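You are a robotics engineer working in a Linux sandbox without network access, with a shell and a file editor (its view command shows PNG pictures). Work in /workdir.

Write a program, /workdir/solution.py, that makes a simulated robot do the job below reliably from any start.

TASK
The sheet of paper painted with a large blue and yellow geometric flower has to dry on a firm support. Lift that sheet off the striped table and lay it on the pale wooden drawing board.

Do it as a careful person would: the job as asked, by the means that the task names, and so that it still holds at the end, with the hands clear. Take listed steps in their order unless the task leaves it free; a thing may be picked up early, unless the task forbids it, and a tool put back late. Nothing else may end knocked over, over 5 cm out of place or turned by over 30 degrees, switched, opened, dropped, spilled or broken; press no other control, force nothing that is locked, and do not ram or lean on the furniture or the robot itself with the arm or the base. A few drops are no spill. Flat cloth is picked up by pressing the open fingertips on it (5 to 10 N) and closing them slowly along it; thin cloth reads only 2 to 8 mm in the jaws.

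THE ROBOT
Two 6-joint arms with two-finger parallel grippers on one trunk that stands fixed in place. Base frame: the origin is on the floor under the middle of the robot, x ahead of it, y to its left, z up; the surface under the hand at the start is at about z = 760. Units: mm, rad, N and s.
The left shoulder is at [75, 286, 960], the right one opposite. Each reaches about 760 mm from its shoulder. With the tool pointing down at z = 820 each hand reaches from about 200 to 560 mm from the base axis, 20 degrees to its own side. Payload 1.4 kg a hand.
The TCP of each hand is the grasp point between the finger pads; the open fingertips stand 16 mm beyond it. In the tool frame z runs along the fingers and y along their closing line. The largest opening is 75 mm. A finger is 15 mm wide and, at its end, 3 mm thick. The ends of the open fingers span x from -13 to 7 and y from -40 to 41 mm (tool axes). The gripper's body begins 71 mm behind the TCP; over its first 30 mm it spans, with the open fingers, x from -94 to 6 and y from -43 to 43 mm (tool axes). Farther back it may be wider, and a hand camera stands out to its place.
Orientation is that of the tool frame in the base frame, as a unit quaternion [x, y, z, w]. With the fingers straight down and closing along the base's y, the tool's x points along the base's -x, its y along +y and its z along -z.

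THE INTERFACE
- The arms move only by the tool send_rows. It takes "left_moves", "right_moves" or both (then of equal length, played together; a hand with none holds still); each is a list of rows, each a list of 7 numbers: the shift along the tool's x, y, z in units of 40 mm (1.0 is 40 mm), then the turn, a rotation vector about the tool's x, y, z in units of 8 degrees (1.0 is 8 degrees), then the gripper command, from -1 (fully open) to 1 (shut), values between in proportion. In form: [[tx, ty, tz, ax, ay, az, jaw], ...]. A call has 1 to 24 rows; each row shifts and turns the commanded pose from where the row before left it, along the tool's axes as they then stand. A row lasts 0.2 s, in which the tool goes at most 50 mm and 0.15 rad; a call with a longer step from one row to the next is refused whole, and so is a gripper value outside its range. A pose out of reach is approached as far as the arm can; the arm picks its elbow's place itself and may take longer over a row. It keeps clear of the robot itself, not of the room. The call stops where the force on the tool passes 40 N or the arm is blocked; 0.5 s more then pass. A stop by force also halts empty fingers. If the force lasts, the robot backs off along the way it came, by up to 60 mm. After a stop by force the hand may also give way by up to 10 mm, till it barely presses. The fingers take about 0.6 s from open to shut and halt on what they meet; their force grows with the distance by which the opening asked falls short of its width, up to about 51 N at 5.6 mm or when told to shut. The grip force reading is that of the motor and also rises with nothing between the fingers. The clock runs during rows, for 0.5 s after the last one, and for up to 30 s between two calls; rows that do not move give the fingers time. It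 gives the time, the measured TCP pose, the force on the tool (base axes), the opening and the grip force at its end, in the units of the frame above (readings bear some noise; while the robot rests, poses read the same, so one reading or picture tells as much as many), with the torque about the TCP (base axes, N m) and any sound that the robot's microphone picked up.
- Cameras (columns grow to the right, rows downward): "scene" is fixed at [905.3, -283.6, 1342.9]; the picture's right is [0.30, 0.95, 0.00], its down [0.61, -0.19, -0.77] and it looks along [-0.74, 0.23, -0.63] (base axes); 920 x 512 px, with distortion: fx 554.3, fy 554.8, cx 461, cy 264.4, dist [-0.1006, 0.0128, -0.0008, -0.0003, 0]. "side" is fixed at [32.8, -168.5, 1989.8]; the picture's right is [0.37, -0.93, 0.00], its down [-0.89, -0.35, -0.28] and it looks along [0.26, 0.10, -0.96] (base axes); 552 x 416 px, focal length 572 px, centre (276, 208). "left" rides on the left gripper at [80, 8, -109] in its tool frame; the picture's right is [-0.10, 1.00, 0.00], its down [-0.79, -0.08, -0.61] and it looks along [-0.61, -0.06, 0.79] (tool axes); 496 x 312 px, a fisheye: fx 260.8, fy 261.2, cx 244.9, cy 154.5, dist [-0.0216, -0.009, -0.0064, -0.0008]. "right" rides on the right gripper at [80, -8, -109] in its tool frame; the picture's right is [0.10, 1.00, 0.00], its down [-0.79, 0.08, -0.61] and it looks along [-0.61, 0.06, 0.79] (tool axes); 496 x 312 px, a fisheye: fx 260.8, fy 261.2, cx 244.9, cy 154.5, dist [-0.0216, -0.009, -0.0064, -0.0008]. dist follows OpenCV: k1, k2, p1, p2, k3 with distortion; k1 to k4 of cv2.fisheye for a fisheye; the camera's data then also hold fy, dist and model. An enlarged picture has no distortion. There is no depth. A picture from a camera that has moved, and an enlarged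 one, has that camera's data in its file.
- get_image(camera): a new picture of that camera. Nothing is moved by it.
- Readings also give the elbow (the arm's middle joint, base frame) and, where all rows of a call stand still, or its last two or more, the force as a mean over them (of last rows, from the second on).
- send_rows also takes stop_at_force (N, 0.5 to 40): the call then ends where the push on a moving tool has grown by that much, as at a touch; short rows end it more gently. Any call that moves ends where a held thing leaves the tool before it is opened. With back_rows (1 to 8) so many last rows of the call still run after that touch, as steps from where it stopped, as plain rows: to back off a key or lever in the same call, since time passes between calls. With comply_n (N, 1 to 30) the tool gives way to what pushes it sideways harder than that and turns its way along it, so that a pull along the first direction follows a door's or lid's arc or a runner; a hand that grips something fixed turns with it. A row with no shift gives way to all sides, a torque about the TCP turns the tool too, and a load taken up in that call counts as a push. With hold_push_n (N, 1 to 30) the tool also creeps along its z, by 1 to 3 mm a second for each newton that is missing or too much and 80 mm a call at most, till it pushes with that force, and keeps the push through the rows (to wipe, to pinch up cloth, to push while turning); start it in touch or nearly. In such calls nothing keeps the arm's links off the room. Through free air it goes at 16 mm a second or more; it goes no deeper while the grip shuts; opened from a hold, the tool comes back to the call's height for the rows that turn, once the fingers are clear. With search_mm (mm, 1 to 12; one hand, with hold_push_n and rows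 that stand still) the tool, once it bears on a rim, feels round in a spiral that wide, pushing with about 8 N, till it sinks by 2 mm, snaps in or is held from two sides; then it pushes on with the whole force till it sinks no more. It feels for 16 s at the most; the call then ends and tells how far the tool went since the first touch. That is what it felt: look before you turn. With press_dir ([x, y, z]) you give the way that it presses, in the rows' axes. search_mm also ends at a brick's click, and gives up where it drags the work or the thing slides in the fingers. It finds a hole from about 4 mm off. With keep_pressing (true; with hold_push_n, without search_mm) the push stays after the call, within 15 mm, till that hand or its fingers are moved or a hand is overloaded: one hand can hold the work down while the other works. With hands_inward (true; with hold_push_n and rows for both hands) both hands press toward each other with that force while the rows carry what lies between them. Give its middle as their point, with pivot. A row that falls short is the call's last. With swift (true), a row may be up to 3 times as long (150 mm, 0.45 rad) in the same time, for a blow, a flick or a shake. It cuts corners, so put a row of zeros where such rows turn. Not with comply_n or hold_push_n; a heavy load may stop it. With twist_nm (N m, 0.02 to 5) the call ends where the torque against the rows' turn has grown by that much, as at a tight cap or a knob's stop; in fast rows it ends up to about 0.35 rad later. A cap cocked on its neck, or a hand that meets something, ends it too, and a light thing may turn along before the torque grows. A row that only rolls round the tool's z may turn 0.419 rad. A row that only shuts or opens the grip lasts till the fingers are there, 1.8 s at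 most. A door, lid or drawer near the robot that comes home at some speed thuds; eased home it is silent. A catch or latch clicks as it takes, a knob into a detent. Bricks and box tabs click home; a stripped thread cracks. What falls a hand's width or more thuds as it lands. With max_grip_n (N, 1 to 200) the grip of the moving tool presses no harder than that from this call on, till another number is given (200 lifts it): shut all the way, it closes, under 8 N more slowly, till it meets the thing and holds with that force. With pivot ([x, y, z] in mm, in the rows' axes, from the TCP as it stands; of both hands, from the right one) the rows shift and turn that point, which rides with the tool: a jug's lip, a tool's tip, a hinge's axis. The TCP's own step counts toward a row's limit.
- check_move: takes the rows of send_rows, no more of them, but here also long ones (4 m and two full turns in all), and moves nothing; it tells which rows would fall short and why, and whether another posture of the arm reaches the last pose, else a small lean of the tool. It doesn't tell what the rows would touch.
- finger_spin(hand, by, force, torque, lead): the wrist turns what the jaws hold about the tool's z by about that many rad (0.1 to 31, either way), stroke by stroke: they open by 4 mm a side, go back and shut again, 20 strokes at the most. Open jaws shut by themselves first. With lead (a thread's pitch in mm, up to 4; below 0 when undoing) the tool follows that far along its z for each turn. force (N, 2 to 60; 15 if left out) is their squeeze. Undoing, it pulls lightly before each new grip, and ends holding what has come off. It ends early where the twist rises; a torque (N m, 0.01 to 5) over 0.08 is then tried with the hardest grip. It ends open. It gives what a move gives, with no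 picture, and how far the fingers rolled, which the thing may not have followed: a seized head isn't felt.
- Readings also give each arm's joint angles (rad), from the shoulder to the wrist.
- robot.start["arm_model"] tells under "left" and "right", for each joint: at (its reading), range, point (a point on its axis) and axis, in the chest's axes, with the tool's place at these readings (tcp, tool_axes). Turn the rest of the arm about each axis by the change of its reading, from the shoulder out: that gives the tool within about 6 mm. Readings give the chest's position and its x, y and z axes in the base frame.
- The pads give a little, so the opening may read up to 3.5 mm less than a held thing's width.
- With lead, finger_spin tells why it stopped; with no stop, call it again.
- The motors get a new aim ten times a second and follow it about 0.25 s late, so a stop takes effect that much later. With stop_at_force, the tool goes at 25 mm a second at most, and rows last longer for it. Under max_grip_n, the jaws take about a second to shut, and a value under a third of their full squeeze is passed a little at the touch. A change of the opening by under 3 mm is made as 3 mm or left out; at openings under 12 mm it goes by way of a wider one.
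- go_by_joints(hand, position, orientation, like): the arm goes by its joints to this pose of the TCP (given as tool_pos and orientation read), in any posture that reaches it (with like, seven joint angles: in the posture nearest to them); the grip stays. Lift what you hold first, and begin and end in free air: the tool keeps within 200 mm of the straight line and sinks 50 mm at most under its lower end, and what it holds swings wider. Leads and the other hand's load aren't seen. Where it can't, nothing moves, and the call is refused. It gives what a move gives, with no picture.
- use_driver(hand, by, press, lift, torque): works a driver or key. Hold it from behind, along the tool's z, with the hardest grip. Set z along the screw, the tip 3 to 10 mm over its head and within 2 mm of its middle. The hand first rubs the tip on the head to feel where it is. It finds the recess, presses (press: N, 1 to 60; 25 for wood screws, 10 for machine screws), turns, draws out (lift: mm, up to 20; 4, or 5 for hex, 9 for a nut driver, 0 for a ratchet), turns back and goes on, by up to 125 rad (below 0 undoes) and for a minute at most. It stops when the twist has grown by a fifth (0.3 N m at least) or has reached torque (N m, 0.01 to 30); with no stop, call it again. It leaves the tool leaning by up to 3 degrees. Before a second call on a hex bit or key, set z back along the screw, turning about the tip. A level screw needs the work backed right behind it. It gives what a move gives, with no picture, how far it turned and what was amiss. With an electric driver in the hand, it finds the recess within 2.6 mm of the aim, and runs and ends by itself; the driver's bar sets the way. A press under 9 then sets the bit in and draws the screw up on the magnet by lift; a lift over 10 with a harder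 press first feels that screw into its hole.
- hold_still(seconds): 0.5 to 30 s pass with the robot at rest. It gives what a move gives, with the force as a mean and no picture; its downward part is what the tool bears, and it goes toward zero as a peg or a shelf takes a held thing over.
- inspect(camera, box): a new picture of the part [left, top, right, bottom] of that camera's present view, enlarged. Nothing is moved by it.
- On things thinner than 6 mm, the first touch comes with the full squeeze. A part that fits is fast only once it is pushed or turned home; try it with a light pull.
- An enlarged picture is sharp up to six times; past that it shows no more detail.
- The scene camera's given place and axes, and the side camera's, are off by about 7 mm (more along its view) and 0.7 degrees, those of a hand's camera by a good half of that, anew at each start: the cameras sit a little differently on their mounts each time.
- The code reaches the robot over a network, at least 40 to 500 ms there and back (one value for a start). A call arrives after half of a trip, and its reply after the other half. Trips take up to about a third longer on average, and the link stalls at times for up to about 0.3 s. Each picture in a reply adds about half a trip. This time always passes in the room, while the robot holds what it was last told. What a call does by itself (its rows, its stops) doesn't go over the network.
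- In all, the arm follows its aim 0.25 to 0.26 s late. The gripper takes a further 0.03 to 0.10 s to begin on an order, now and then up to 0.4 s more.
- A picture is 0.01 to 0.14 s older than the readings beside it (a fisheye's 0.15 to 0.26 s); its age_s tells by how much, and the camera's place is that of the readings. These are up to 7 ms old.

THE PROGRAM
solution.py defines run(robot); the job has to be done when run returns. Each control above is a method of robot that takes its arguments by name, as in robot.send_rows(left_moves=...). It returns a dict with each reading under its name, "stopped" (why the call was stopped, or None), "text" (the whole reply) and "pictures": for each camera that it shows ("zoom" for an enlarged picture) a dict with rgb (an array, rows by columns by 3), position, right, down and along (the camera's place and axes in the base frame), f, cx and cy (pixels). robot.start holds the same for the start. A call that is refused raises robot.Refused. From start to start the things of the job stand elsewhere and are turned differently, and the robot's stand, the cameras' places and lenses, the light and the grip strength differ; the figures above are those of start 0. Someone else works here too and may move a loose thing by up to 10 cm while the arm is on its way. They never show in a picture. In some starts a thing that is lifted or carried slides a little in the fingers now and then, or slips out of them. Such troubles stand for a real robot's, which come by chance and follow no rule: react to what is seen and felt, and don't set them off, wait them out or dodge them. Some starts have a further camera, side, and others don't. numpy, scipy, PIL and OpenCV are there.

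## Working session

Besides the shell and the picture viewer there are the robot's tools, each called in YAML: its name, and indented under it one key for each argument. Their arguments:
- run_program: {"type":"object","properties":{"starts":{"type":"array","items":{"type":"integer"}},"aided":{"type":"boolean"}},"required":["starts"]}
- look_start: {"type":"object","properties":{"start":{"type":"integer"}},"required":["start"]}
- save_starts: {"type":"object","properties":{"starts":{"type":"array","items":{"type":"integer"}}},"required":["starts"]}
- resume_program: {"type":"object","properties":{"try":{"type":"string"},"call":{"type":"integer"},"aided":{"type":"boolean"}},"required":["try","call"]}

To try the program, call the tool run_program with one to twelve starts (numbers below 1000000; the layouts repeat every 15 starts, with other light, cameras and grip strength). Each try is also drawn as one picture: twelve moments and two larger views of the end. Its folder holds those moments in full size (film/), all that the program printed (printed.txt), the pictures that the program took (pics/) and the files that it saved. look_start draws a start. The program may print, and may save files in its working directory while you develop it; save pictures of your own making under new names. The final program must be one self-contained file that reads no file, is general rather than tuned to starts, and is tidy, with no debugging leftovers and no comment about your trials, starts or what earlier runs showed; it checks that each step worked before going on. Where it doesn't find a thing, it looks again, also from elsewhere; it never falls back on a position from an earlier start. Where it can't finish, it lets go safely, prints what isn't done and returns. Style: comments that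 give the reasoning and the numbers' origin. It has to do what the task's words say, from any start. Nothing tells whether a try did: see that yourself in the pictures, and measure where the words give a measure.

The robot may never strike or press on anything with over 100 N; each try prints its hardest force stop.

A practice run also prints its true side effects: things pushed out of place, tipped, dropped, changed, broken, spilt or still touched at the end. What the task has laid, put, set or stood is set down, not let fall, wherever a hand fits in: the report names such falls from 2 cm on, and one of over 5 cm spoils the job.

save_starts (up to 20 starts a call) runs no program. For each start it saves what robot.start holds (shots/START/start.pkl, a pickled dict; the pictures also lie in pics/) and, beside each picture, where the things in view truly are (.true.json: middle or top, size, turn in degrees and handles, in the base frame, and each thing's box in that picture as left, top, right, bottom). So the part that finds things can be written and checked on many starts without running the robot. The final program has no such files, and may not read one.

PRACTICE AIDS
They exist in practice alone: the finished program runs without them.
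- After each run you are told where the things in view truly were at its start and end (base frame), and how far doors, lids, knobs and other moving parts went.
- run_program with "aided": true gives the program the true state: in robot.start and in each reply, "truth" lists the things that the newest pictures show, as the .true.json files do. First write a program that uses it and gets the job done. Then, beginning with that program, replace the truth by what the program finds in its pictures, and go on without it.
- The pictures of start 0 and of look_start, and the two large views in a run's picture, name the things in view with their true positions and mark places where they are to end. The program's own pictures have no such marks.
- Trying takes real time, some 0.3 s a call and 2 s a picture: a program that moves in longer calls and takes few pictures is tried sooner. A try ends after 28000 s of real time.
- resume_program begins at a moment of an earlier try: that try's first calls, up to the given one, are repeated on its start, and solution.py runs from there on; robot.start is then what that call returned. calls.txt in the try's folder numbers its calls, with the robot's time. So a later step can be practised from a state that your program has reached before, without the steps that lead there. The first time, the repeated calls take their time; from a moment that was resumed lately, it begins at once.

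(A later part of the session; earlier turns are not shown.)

View /workdir/dev/m.jpg

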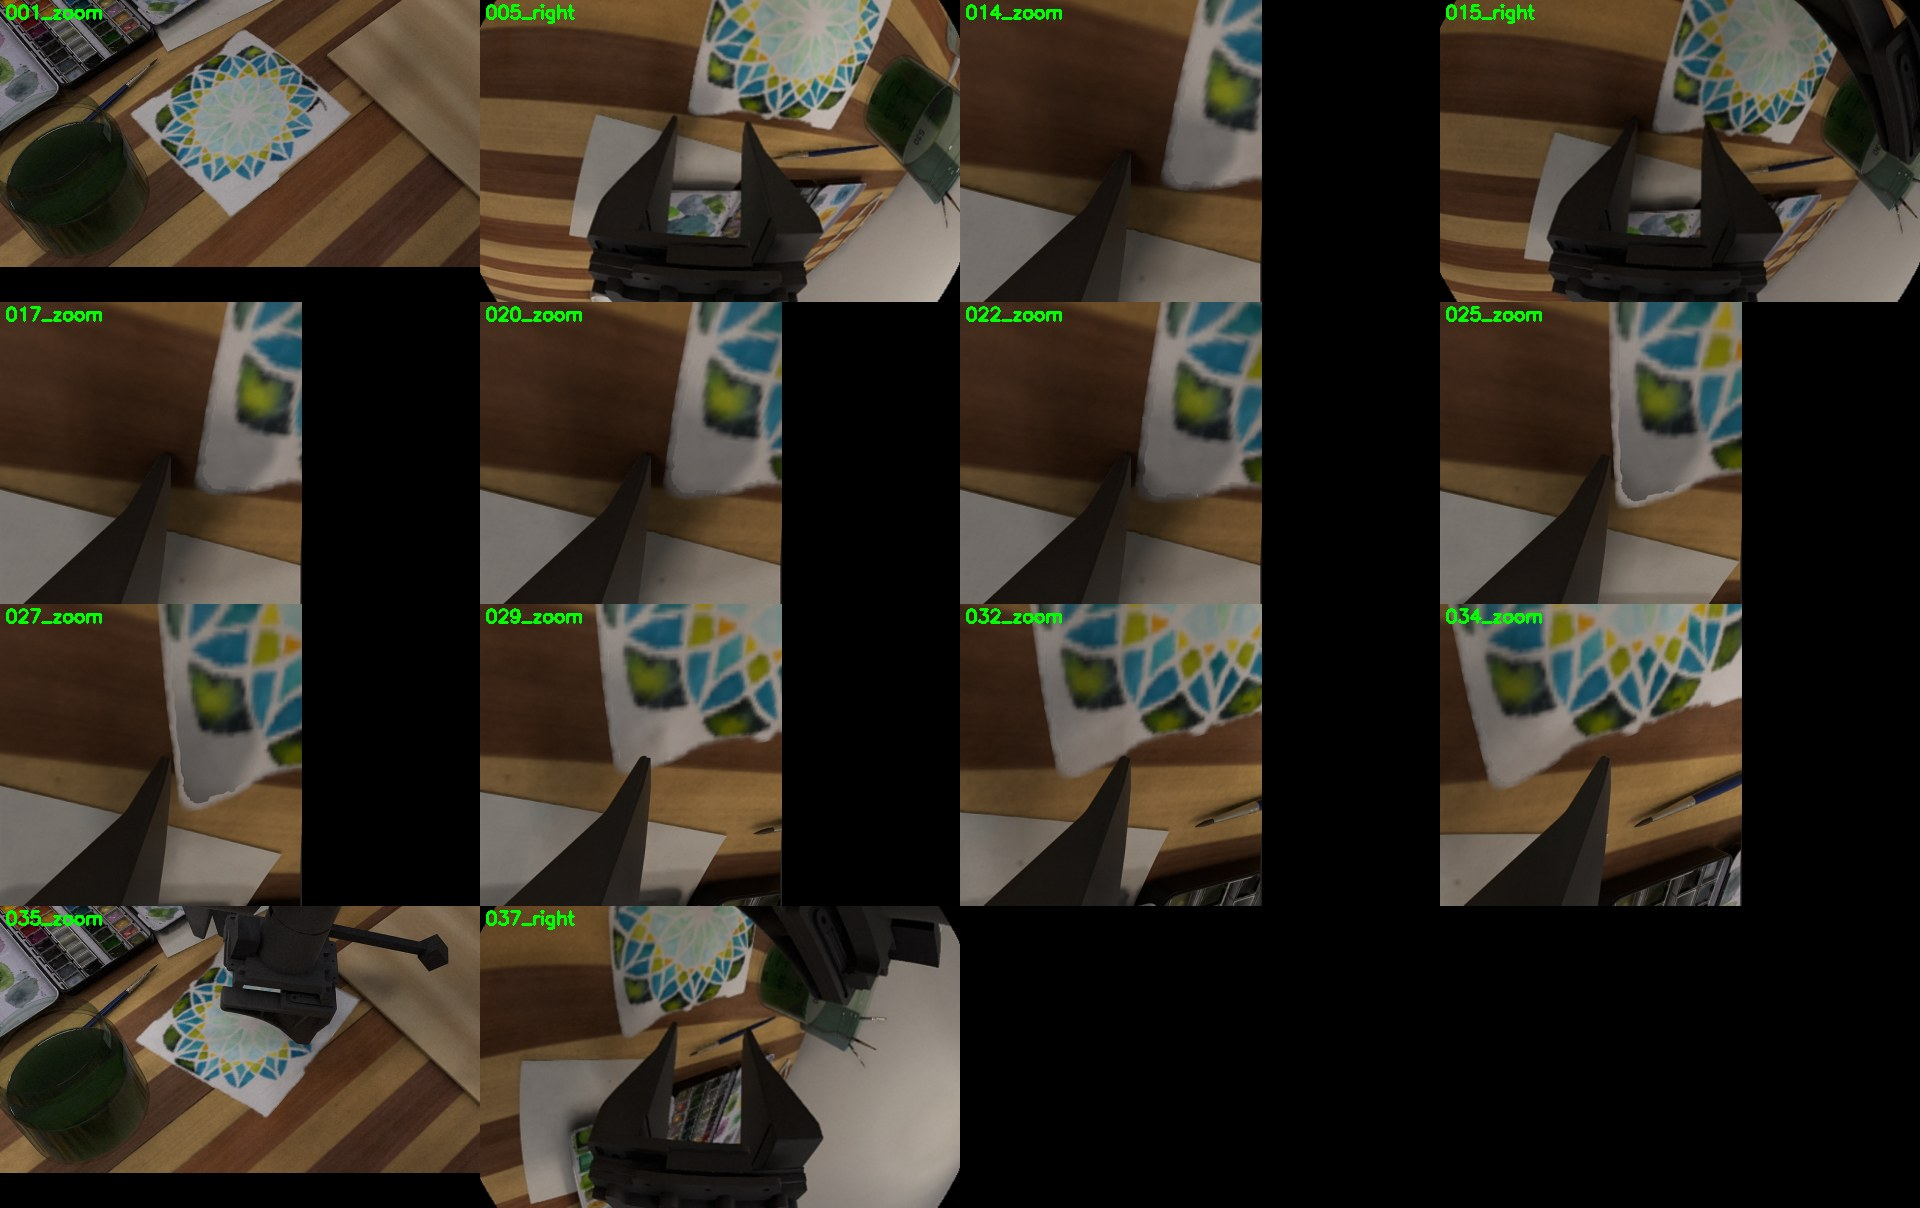

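```bash
cd /workdir; ls; ls dev runs; cat dev/lib1.py
```

```text
dev
pics
runs
shots
solution.py
start0
dev:
cam.py
e1.py
e2.py
e3.py
e4.py
e5.py
e6.py
e7.py
fitk.py
fitk2.py
k1.py
lib0.py
lib1.py
lib2.py
m.jpg
mont.py
ov0.jpg
ov1.jpg
ov2.jpg
ov3.jpg
r2.py
reg.py
summ.py
t1.py

runs:
002_start7
003_start7
004_start7
005_start7
006_start7
007_start7
008_start7
009_start7
import numpy as np, cv2, pickle, json
from scipy.spatial.transform import Rotation as Rot
from scipy.optimize import least_squares
np.set_printoptions(suppress=True,linewidth=200)
DOWN=np.diag([-1.,1.,-1.]); UP=np.array([0,0,1.])
def unit(v): return v/np.linalg.norm(v)
def rv(v): return Rot.from_rotvec(np.asarray(v,float)).as_matrix()
def vr(R): return Rot.from_matrix(R).as_rotvec()
def tool_R(yaw=0,pitch=0,roll=0,bank=0):
    return rv([0,0,np.radians(yaw)])@rv([np.radians(bank),0,0])@rv([0,-np.radians(pitch),0])@DOWN@rv([0,0,np.radians(roll)])
STIFF=np.array([80,80,80,10,10,10.])
class Kin:
    def __init__(s,start,side):
        m=start['arm_model'][side]; rng=np.array(m['range']); f=s.free=rng[:,1]>rng[:,0]
        s.c=np.array(start['chest position']);A=np.array(start['chest axes']).T
        s.at=np.array(m['at'])[f];s.rng=rng[f];s.pt=s.c+np.array(m['point'])[f]@A.T;s.ax=np.array([unit(a) for a in np.array(m['axis'])[f]@A.T])
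        s.tcp=s.c+A@m['tcp'];s.R=Rot.from_matrix(A@np.array(m['tool_axes']).T).as_matrix()
    def fk(s,q):
        M=np.eye(3);t=np.zeros(3);P=[];X=[]
        for p,a,d in zip(s.pt,s.ax,q-s.at):
            P.append(M@p+t);X.append(M@a);T=rv(a*d);t=t+M@(p-T@p);M=M@T
        p=M@s.tcp+t;X=np.array(X)
        return p,M@s.R,np.vstack([np.cross(X,p-np.array(P)).T,X.T])
    def ik(s,p,R,q0=None):
        q=np.array(s.at if q0 is None else q0,float);W=np.array([1,1,1,200,200,200.])
        for i in range(60):
            a,B,J=s.fk(q);e=np.r_[p-a,vr(R@B.T)]*W;J=J*W[:,None]
            if np.linalg.norm(e)<.02:break
            d=np.linalg.solve(J.T@J+25*np.eye(6),J.T@e);q=np.clip(q+d/max(1,np.abs(d).max()/.3),s.rng[:,0],s.rng[:,1])
        return q,np.linalg.norm(e)
LOG=[]
class Hand:
    def __init__(s,robot,side):
        s.robot=robot;s.side=side;s.r=robot.start;s.p,s.R=s.pose();s.jaw=-1.;s.K=Kin(START or robot.start,side)
    def pose(s):
        return np.array(s.r[s.side+'_tool_pos'],float),Rot.from_quat(s.r[s.side+'_orientation']).as_matrix()
    def q(s): return np.array(s.r[s.side+'_joint angles'])[s.K.free]
    def rows(s,p,R,jaw,step,turn,n=None):
        w=vr(s.R.T@R)
        n=max(n or 1,int(np.ceil(max(np.linalg.norm(p-s.p)/step,np.linalg.norm(w)/turn))))
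        out=[];Ri=s.R
        for i in range(n):
            out.append([*(Ri.T@(p-s.p)/n/40),*(w/n/np.radians(8)),s.jaw+(jaw-s.jaw)*(i+1)/n]);Ri=Ri@rv(w/n)
        return [[float(x) for x in r] for r in out]
    def go(s,p=None,R=None,jaw=None,step=35,turn=.12,n=None,tag='',**k):
        p=s.p if p is None else np.array(p,float);R=s.R if R is None else R;jaw=s.jaw if jaw is None else jaw
        rows=s.rows(p,R,jaw,step,turn,n)
        for i in range(0,len(rows),24):
            s.r=s.robot.send_rows(**{s.side+'_moves':rows[i:i+24]},**k)
            short=[v for a,v in s.r.items() if 'out of reach' in a]
            if short: print('SHORT',short); s.show(); raise RuntimeError('short')
            if s.r['stopped']: break
        s.p,s.R,s.jaw=p,R,jaw
        if s.r['stopped'] and 'now the measured' in s.r['stopped']: s.p,s.R=s.pose()
        s.show(tag);return s.r
    def check(s,p,R):
        r=s.robot.check_move(**{s.side+'_moves':s.rows(np.array(p,float),R,s.jaw,1e9,1e9)}); return r['text']
    def joints(s,p,R):
        s.r=s.robot.go_by_joints(hand=s.side,position=[float(x) for x in p],orientation=[float(x) for x in Rot.from_matrix(R).as_quat()]); s.p,s.R=np.array(p,float),R; s.show('J')
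    def show(s,t=''):
        p,R=s.pose(); qc,_=s.K.ik(s.p,s.R,s.q())
        LOG.append((s.side,s.p,s.R,{k:v for k,v in s.r.items() if k!='pictures'}))
        print(t,'t',s.r['clock'],'cmd',s.p.round(1),'meas',p,'dq',((s.q()-qc)*1000).round(0),'F',s.r[s.side+'_ft_force'],'T',s.r[s.side+'_ft_torque'],'w',s.r[s.side+'_grip_width'],s.r[s.side+'_gripper_force'],s.r['stopped'] or '')
    def servo(s,p,R=None,k=3,tol=1.5):
        R=s.R if R is None else R
        s.go(p,R)
        for i in range(k):
            a,B=s.pose();e=p-a
            if np.linalg.norm(e)<tol: break
            s.go(s.p+e,rv(vr(R@B.T))@s.R)
    def loaded(s,p,R,F,tip=(7,0,16)):
        q,_=s.K.ik(p,R,s.q());J=s.K.fk(q)[2]
        tau=J.T@np.r_[F,np.cross(R@np.array(tip,float),F)]/1000
        return s.K.fk(q+tau/STIFF)[:2]
START=None
def jaw_of(w): return 1-2*w/75
def truth(r,name):
    for t in r.get('truth') or []:
        if t['name']==name: return t
def pic(robot,t,cam='right'):
    r=robot.get_image(camera=cam); P=truth(r,'flower painting'); print('##',t,P and (P['centre'],P['own_corners'],P['top_z'],P['lies_open'])); return P
def frame(P):
    C=np.array(P['own_corners']); C[:,2]=760
    u=unit(C[0]-C[1]); n=np.array([u[1],-u[0],0]); return C,u,n,np.degrees(np.arctan2(n[1],n[0]))
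FRIC=np.array([6,12,10,10,8,6])/1000
def drive(H,p,R,F=None,tip=(7,0,16),**k):
    q=H.q(); q0,_=H.K.ik(*H.pose(),q); qt,_=H.K.ik(p,R,q); qc=qt+FRIC*np.clip((qt-q0)/.004,-1,1)
    if F is not None:
        J=H.K.fk(qt)[2]; qc=qc+J.T@np.r_[F,np.cross(R@np.array(tip,float),F)]/1000/STIFF
    return H.go(*H.K.fk(qc)[:2],**k)
def touch(H,step=3,maxn=12):
    for i in range(maxn):
        z=H.pose()[0][2]; H.go(H.p-[0,0,step],n=1,tag='touch')
        if i>0 and z-H.pose()[0][2]<.4*step: break
    return H.pose()
```

```bash
cd /workdir; cat dev/lib2.py; cat dev/e7.py; cat dev/mont.py
```

```text
def axes(c): 
    A=np.array([c['right'],c['down'],c['along']],float); u,_,v=np.linalg.svd(A); return u@v
def project(c,P):
    P=np.asarray(P,float); q=(P-np.array(c['position']))@axes(c).T
    x,y,z=q[...,0],q[...,1],q[...,2]
    d=c.get('dist'); m=c.get('model')
    if m=='fisheye':
        r=np.hypot(x,y)+1e-9; t=np.arctan2(r,z); t2=t*t
        s=t*(1+t2*(d[0]+t2*(d[1]+t2*(d[2]+t2*d[3]))))/r; u,v=x*s,y*s; ok=t<1.15
    else:
        ok=z>1; z=np.maximum(z,1); u,v=x/z,y/z
        if d is not None:
            r2=u*u+v*v; ok&=r2<1.5; k=1+r2*(d[0]+r2*(d[1]+r2*d[4]))
            u,v=u*k+2*d[2]*u*v+d[3]*(r2+2*u*u),v*k+d[2]*(r2+2*v*v)+2*d[3]*u*v
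    return np.stack([np.where(ok,c['cx']+c['f']*u,-1e4),np.where(ok,c['cy']+c.get('fy',c['f'])*v,-1e4)],-1)
def rays(c,px):
    px=np.asarray(px,float).reshape(-1,1,2); K=np.array([[c['f'],0,c['cx']],[0,c.get('fy',c['f']),c['cy']],[0,0,1]])
    d=c.get('dist')
    if c.get('model')=='fisheye': n=cv2.fisheye.undistortPoints(px,K,np.array(d,float))
    else: n=cv2.undistortPoints(px,K,None if d is None else np.array(d,float))
    n=n.reshape(-1,2); v=np.c_[n,np.ones(len(n))]@axes(c); return v/np.linalg.norm(v,axis=1)[:,None]
def onplane(c,px,z):
    v=rays(c,px); p=np.array(c['position']); return p+v*((z-p[2])/v[:,2])[:,None]
def top(c,x0,x1,y0,y1,res=1.,z=761):
    X,Y=np.meshgrid(np.arange(x0,x1,res),np.arange(y0,y1,res),indexing='ij')
    uv=project(c,np.stack([X,Y,0*X+z],-1)).astype(np.float32)
    return cv2.remap(c['rgb'],uv[...,0],uv[...,1],cv2.INTER_CUBIC)
def moved(c,d):
    c=dict(c); A=axes(c)@Rot.from_rotvec(d[3:]).as_matrix().T
    c['position']=np.array(c['position'])+d[:3]; c['right'],c['down'],c['along']=A; return c
def feats(c,box,z=762):
    t=top(c,*box,.5,z); g=cv2.cvtColor(t,cv2.COLOR_RGB2GRAY)
    g=cv2.normalize(g,None,0,255,cv2.NORM_MINMAX)
    k,d=cv2.SIFT_create(contrastThreshold=.02).detectAndCompute(g,None)
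    p=np.array([x.pt for x in k]); return np.c_[box[0]+p[:,1]/2,box[2]+p[:,0]/2,np.full(len(p),z)],d,np.array([x.angle for x in k])
def register(ref,c,box):
    P,d,a=ref; Q,e,b=feats(c,box)
    D=np.linalg.norm(d[None]-e[:,None],axis=2)
    D[np.abs((a[None]-b[:,None]+180)%360-180)>20]=1e9
    j=D.argmin(1); s=np.sort(D,1); ok=s[:,0]<.85*s[:,1]
    A,B=P[j[ok]],Q[ok]
    H,m=cv2.findHomography(A[:,:2],B[:,:2],cv2.RANSAC,1.2); m=m.ravel()>0
    uv=project(c,B[m])
    r=least_squares(lambda x:(project(moved(c,x),A[m])-uv).ravel(),np.zeros(6),loss='soft_l1',f_scale=.5,x_scale=[1,1,1,.005,.005,.005])
    return r.x,m.sum(),np.sqrt(np.mean(r.fun**2))
CAMP=np.array([80,-8,-109.])
CAMA=np.array([[.10,1,0],[-.79,.08,-.61],[-.61,.06,.79]])
def toolpose(c,start,side='right'):
    c0=start['pictures'][side]; R0=Rot.from_quat(start[side+'_orientation']).as_matrix(); p0=np.array(start[side+'_tool_pos'])
    M=axes(c0)@R0; t=R0.T@(np.array(c0['position'])-p0)
    R=axes(c).T@M; return np.array(c['position'])-R@t,R
class Truer:
    def __init__(s,robot):
        s.robot=robot; s.box=(420,700,-190,50)
        P,d,a=feats(robot.inspect(camera='scene',box=[170,300,400,500])['pictures']['zoom'],s.box,761); s.ref=(P+[-5,5,0],d,a)
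    def pose(s,H):
        c=s.robot.get_image(camera=H.side)['pictures'][H.side]
        x,n,e=register(s.ref,c,s.box); p,R=toolpose(moved(c,x),s.robot.start,H.side); return p,R
def run(robot):
    A=Hand(robot,'right'); B=Hand(robot,'left'); TR=Truer(robot)
    C,u,n,yaw=frame(truth(robot.start,'flower painting'))
    w=40; T=np.array([1,-w/2-2,16.])
    e=C[1]+u*7
    d=rv([0,0,np.radians(12)])@n
    pitch=22
    RA=tool_R(yaw+12,pitch,90); at=lambda g,R:g-R@T
    drive(A,at(e-d*9+[0,0,70],RA),RA,jaw=jaw_of(w))
    drive(A,at(e-d*9+[0,0,22],RA),RA)
    p,R=TR.pose(A); pm,Rm=A.pose(); print('true tip',p+R@T,'read',pm+Rm@T,np.degrees(vr(R@Rm.T)))
    off=(pm+Rm@T)-(p+R@T); Roff=Rm@R.T
    gB=C[0]+n*45-u*30; RB=tool_R(-35,25,0); pB=gB-RB@np.array([7,0,16.])
    drive(B,pB+[0,0,80],RB,jaw=jaw_of(50)); drive(B,pB+[0,0,12],RB)
    drive(B,pB,RB,np.array([0,0,-7.]),n=6,tag='B')
    def look(t): 
        P=truth(robot.inspect(camera='right',box=[130,75,270,170]),'flower painting'); print('##',t,P and (P['own_corners'],P['top_z']))
    RA=Roff@RA
    drive(A,at(e-d*7+off+[0,0,4],RA),RA)
    p,R=touch(A); look('touch')
    a,b=TR.pose(A); print('true tip',a+b@T,'edge',e)
    pB,RB=B.pose()
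    for s in (5,9,13):
        drive(B,pB-d*s,RB,np.array([0,0,-7.])-d*2.5,n=3,tag='B s=%d'%s); look(s)
    p,R=A.pose(); tip=p+R@T
    for f,h,dp in ((3,7,0),(7,15,0),(12,22,8),(20,26,18),(30,28,26)):
        R2=rv(np.cross(d,UP)*np.radians(dp))@R
        drive(A,tip+d*f+UP*(h+dp*.25)-R2@T,R2,d*1.5,T,n=4,tag='A %d %d'%(f,h)); look((f,h))
    robot.inspect(camera='scene',box=[170,300,400,500]); pic(robot,'end')
    pickle.dump(LOG,open('log.pkl','wb'))
import sys,glob,cv2,numpy as np,os
def mont(files,out,cols=3,w=660):
    ims=[]
    for f in files:
        im=cv2.imread(f); h=int(w*0.63)
        s=min(w/im.shape[1],h/im.shape[0]); im=cv2.resize(im,None,fx=s,fy=s,interpolation=cv2.INTER_CUBIC if s>1 else cv2.INTER_AREA)
        o=np.zeros((h,w,3),np.uint8); o[:im.shape[0],:im.shape[1]]=im[:h,:w]
        cv2.putText(o,os.path.basename(f)[:-4],(5,18),0,.6,(0,255,0),2); ims.append(o)
    while len(ims)%cols: ims.append(np.zeros_like(ims[0]))
    cv2.imwrite(out,np.vstack([np.hstack(ims[i:i+cols]) for i in range(0,len(ims),cols)]),[1,88])
if __name__=='__main__':
    run=sys.argv[1]; cols=int(sys.argv[2]) if len(sys.argv)>2 else 3; w=int(sys.argv[3]) if len(sys.argv)>3 else 560
    pat=sys.argv[4] if len(sys.argv)>4 else '*'
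    fs=[f for f in sorted(glob.glob(f'{run}/pics/{pat}.png')) if not os.path.basename(f).startswith('000')]
    mont(fs,'dev/m.jpg',cols,w)
```

```bash
cd /workdir; cat runs/009_start7/printed.txt | cut -c1-260; python3 dev/mont.py runs/009_start7 4 480
```

```text
 t 4.2 cmd [ 478.2 -150.3  846.3] meas [ 477.8 -147.4  851.3] dq [  4.  -9.  -7.   9.  -6. -11.] F [-2.2, 0.3, 1.6] T [-0.03, 0.02, 0.03] w 40.0 0.1 
 t 5.5 cmd [ 476.9 -149.3  797.8] meas [ 477.5 -147.8  803.6] dq [  2. -14.   1.   2.  -5.  -2.] F [-6.5, -2.2, 2.0] T [0.09, -0.06, -0.03] w 40.0 0.1 
true tip [ 467.60304198 -153.25001205  778.63953185] read [ 463.32065702 -150.77415175  780.55437885] [-2.66132189  2.6302663  -2.23096305]
 t 10.6 cmd [512.5 -18.3 854.9] meas [512.  -16.4 858.6] dq [-2. -9.  1.  8.  7.  9.] F [-4.7, 3.9, -0.9] T [-0.02, 0.05, 0.03] w 49.3 0.1 
 t 12.0 cmd [509.4 -11.4 780.7] meas [510.8 -14.4 789.6] dq [  5. -12.  -6.   5.   5.   3.] F [-6.1, 2.7, 1.8] T [0.08, 0.05, 0.06] w 49.3 0.1 
B t 14.1 cmd [484.1   3.1 735.7] meas [507.  -13.2 778.5] dq [ -1. -64. -35. -17.  -4.  -1.] F [4.0, -2.6, 10.4] T [-0.08, 0.17, -0.05] w 49.0 0.1 
 t 15.2 cmd [ 472.9 -148.3  783.2] meas [ 475.6 -145.9  791.1] dq [  3. -14. -13.  19.  -3.   3.] F [0.8, -0.9, 5.3] T [-0.22, 0.27, -0.06] w 40.0 0.0 
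touch t 16.4 cmd [ 472.9 -148.3  780.2] meas [ 475.4 -145.7  790.8] dq [  1. -22. -13.  27.  -5.   3.] F [-1.0, -0.9, 6.3] T [-0.17, 0.19, -0.07] w 40.0 0.3 
touch t 17.5 cmd [ 472.9 -148.3  777.2] meas [ 475.2 -145.3  790.4] dq [  1. -29. -13.  35.  -8.   3.] F [-2.6, -1.7, 8.8] T [-0.25, 0.29, -0.06] w 40.0 0.4 
## touch ([[465.0, 12.0, 762.0], [475.0, -157.0, 763.0], [620.0, -150.0, 762.0], [615.0, 15.0, 762.0]], 763.0)
true tip [ 466.26454363 -148.91621833  765.11474352] edge [ 474.54264599 -149.01495689  760.        ]
B s=5 t 21.3 cmd [461.6  -4.3 745. ] meas [500.9 -16.3 778.9] dq [-18. -40. -39. -75.  21.  -9.] F [6.2, -2.7, 6.2] T [-0.16, 0.06, -0.02] w 49.0 0.1 
## 5 ([[460.0, 10.0, 762.0], [473.0, -158.0, 763.0], [618.0, -149.0, 762.0], [610.0, 16.0, 762.0]], 763.0)
B s=9 t 23.4 cmd [458.2  -4.7 745.2] meas [496.6 -17.9 779.2] dq [-17. -40. -41. -73.  17.  -3.] F [6.0, -1.6, 6.9] T [-0.07, 0.1, 0.07] w 49.0 0.1 
## 9 ([[455.0, 8.0, 762.0], [470.0, -160.0, 763.0], [615.0, -150.0, 762.0], [605.0, 15.0, 762.0]], 763.0)
B s=13 t 25.6 cmd [454.4  -5.6 745.5] meas [493.1 -19.3 779.1] dq [-16. -35. -47. -67.  18.  -5.] F [6.8, -0.6, 7.1] T [-0.15, 0.08, 0.01] w 49.0 0.1 
## 13 ([[451.0, 6.0, 762.0], [468.0, -162.0, 763.0], [613.0, -150.0, 762.0], [601.0, 15.0, 762.0]], 763.0)
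A 3 7 t 27.9 cmd [ 492.8 -141.6  811.9] meas [ 487.4 -142.5  802.7] dq [-1. 18.  3.  5. -3. -3.] F [1.5, 0.1, -4.4] T [0.04, -0.04, 0.02] w 40.0 0.1 
## (3, 7) ([[446.0, 3.0, 762.0], [482.0, -162.0, 774.0], [623.0, -135.0, 762.0], [594.0, 27.0, 762.0]], 774.0)
A 7 15 t 30.1 cmd [ 496.2 -140.3  819.9] meas [ 491.7 -141.2  810. ] dq [-3. 20.  6. -0. -4. -2.] F [0.6, -0.8, -3.9] T [0.05, -0.04, 0.02] w 40.0 0.2 
## (7, 15) ([[444.0, 2.0, 762.0], [487.0, -160.0, 783.0], [627.0, -130.0, 763.0], [591.0, 32.0, 762.0]], 783.0)
A 12 22 t 32.5 cmd [ 493.3 -141.4  827.9] meas [ 491.7 -141.   822.7] dq [ 4. 14. -8. 11.  7. -3.] F [5.7, 1.1, -2.5] T [0.03, 0.11, -0.02] w 40.0 0.0 
## (12, 22) ([[443.0, 0.0, 762.0], [489.0, -162.0, 763.0], [629.0, -125.0, 762.0], [589.0, 35.0, 762.0]], 763.0)
A 20 26 t 35.0 cmd [ 495.3 -142.7  836.3] meas [ 493.5 -142.1  830.1] dq [  1.  15. -11.  20.  -1.  -5.] F [3.1, 1.2, -2.7] T [-0.05, 0.02, -0.01] w 40.0 0.0 
## (20, 26) ([[443.0, 0.0, 762.0], [489.0, -162.0, 763.0], [629.0, -125.0, 762.0], [589.0, 35.0, 762.0]], 763.0)
A 30 28 t 37.4 cmd [ 495.5 -138.   830.6] meas [ 498.1 -138.5  834.7] dq [ -2.  -8. -10.  11.   4.  -8.] F [0.1, -0.5, 2.1] T [-0.03, 0.06, 0.0] w 40.0 0.1 
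## (30, 28) ([[442.0, 0.0, 762.0], [489.0, -162.0, 763.0], [629.0, -125.0, 762.0], [588.0, 35.0, 762.0]], 763.0)
## end ([537.0, -63.0, 761.0], [[442.0, 0.0, 762.0], [489.0, -162.0, 763.0], [629.0, -125.0, 762.0], [588.0, 35.0, 762.0]], 763.0, 0.0)
```

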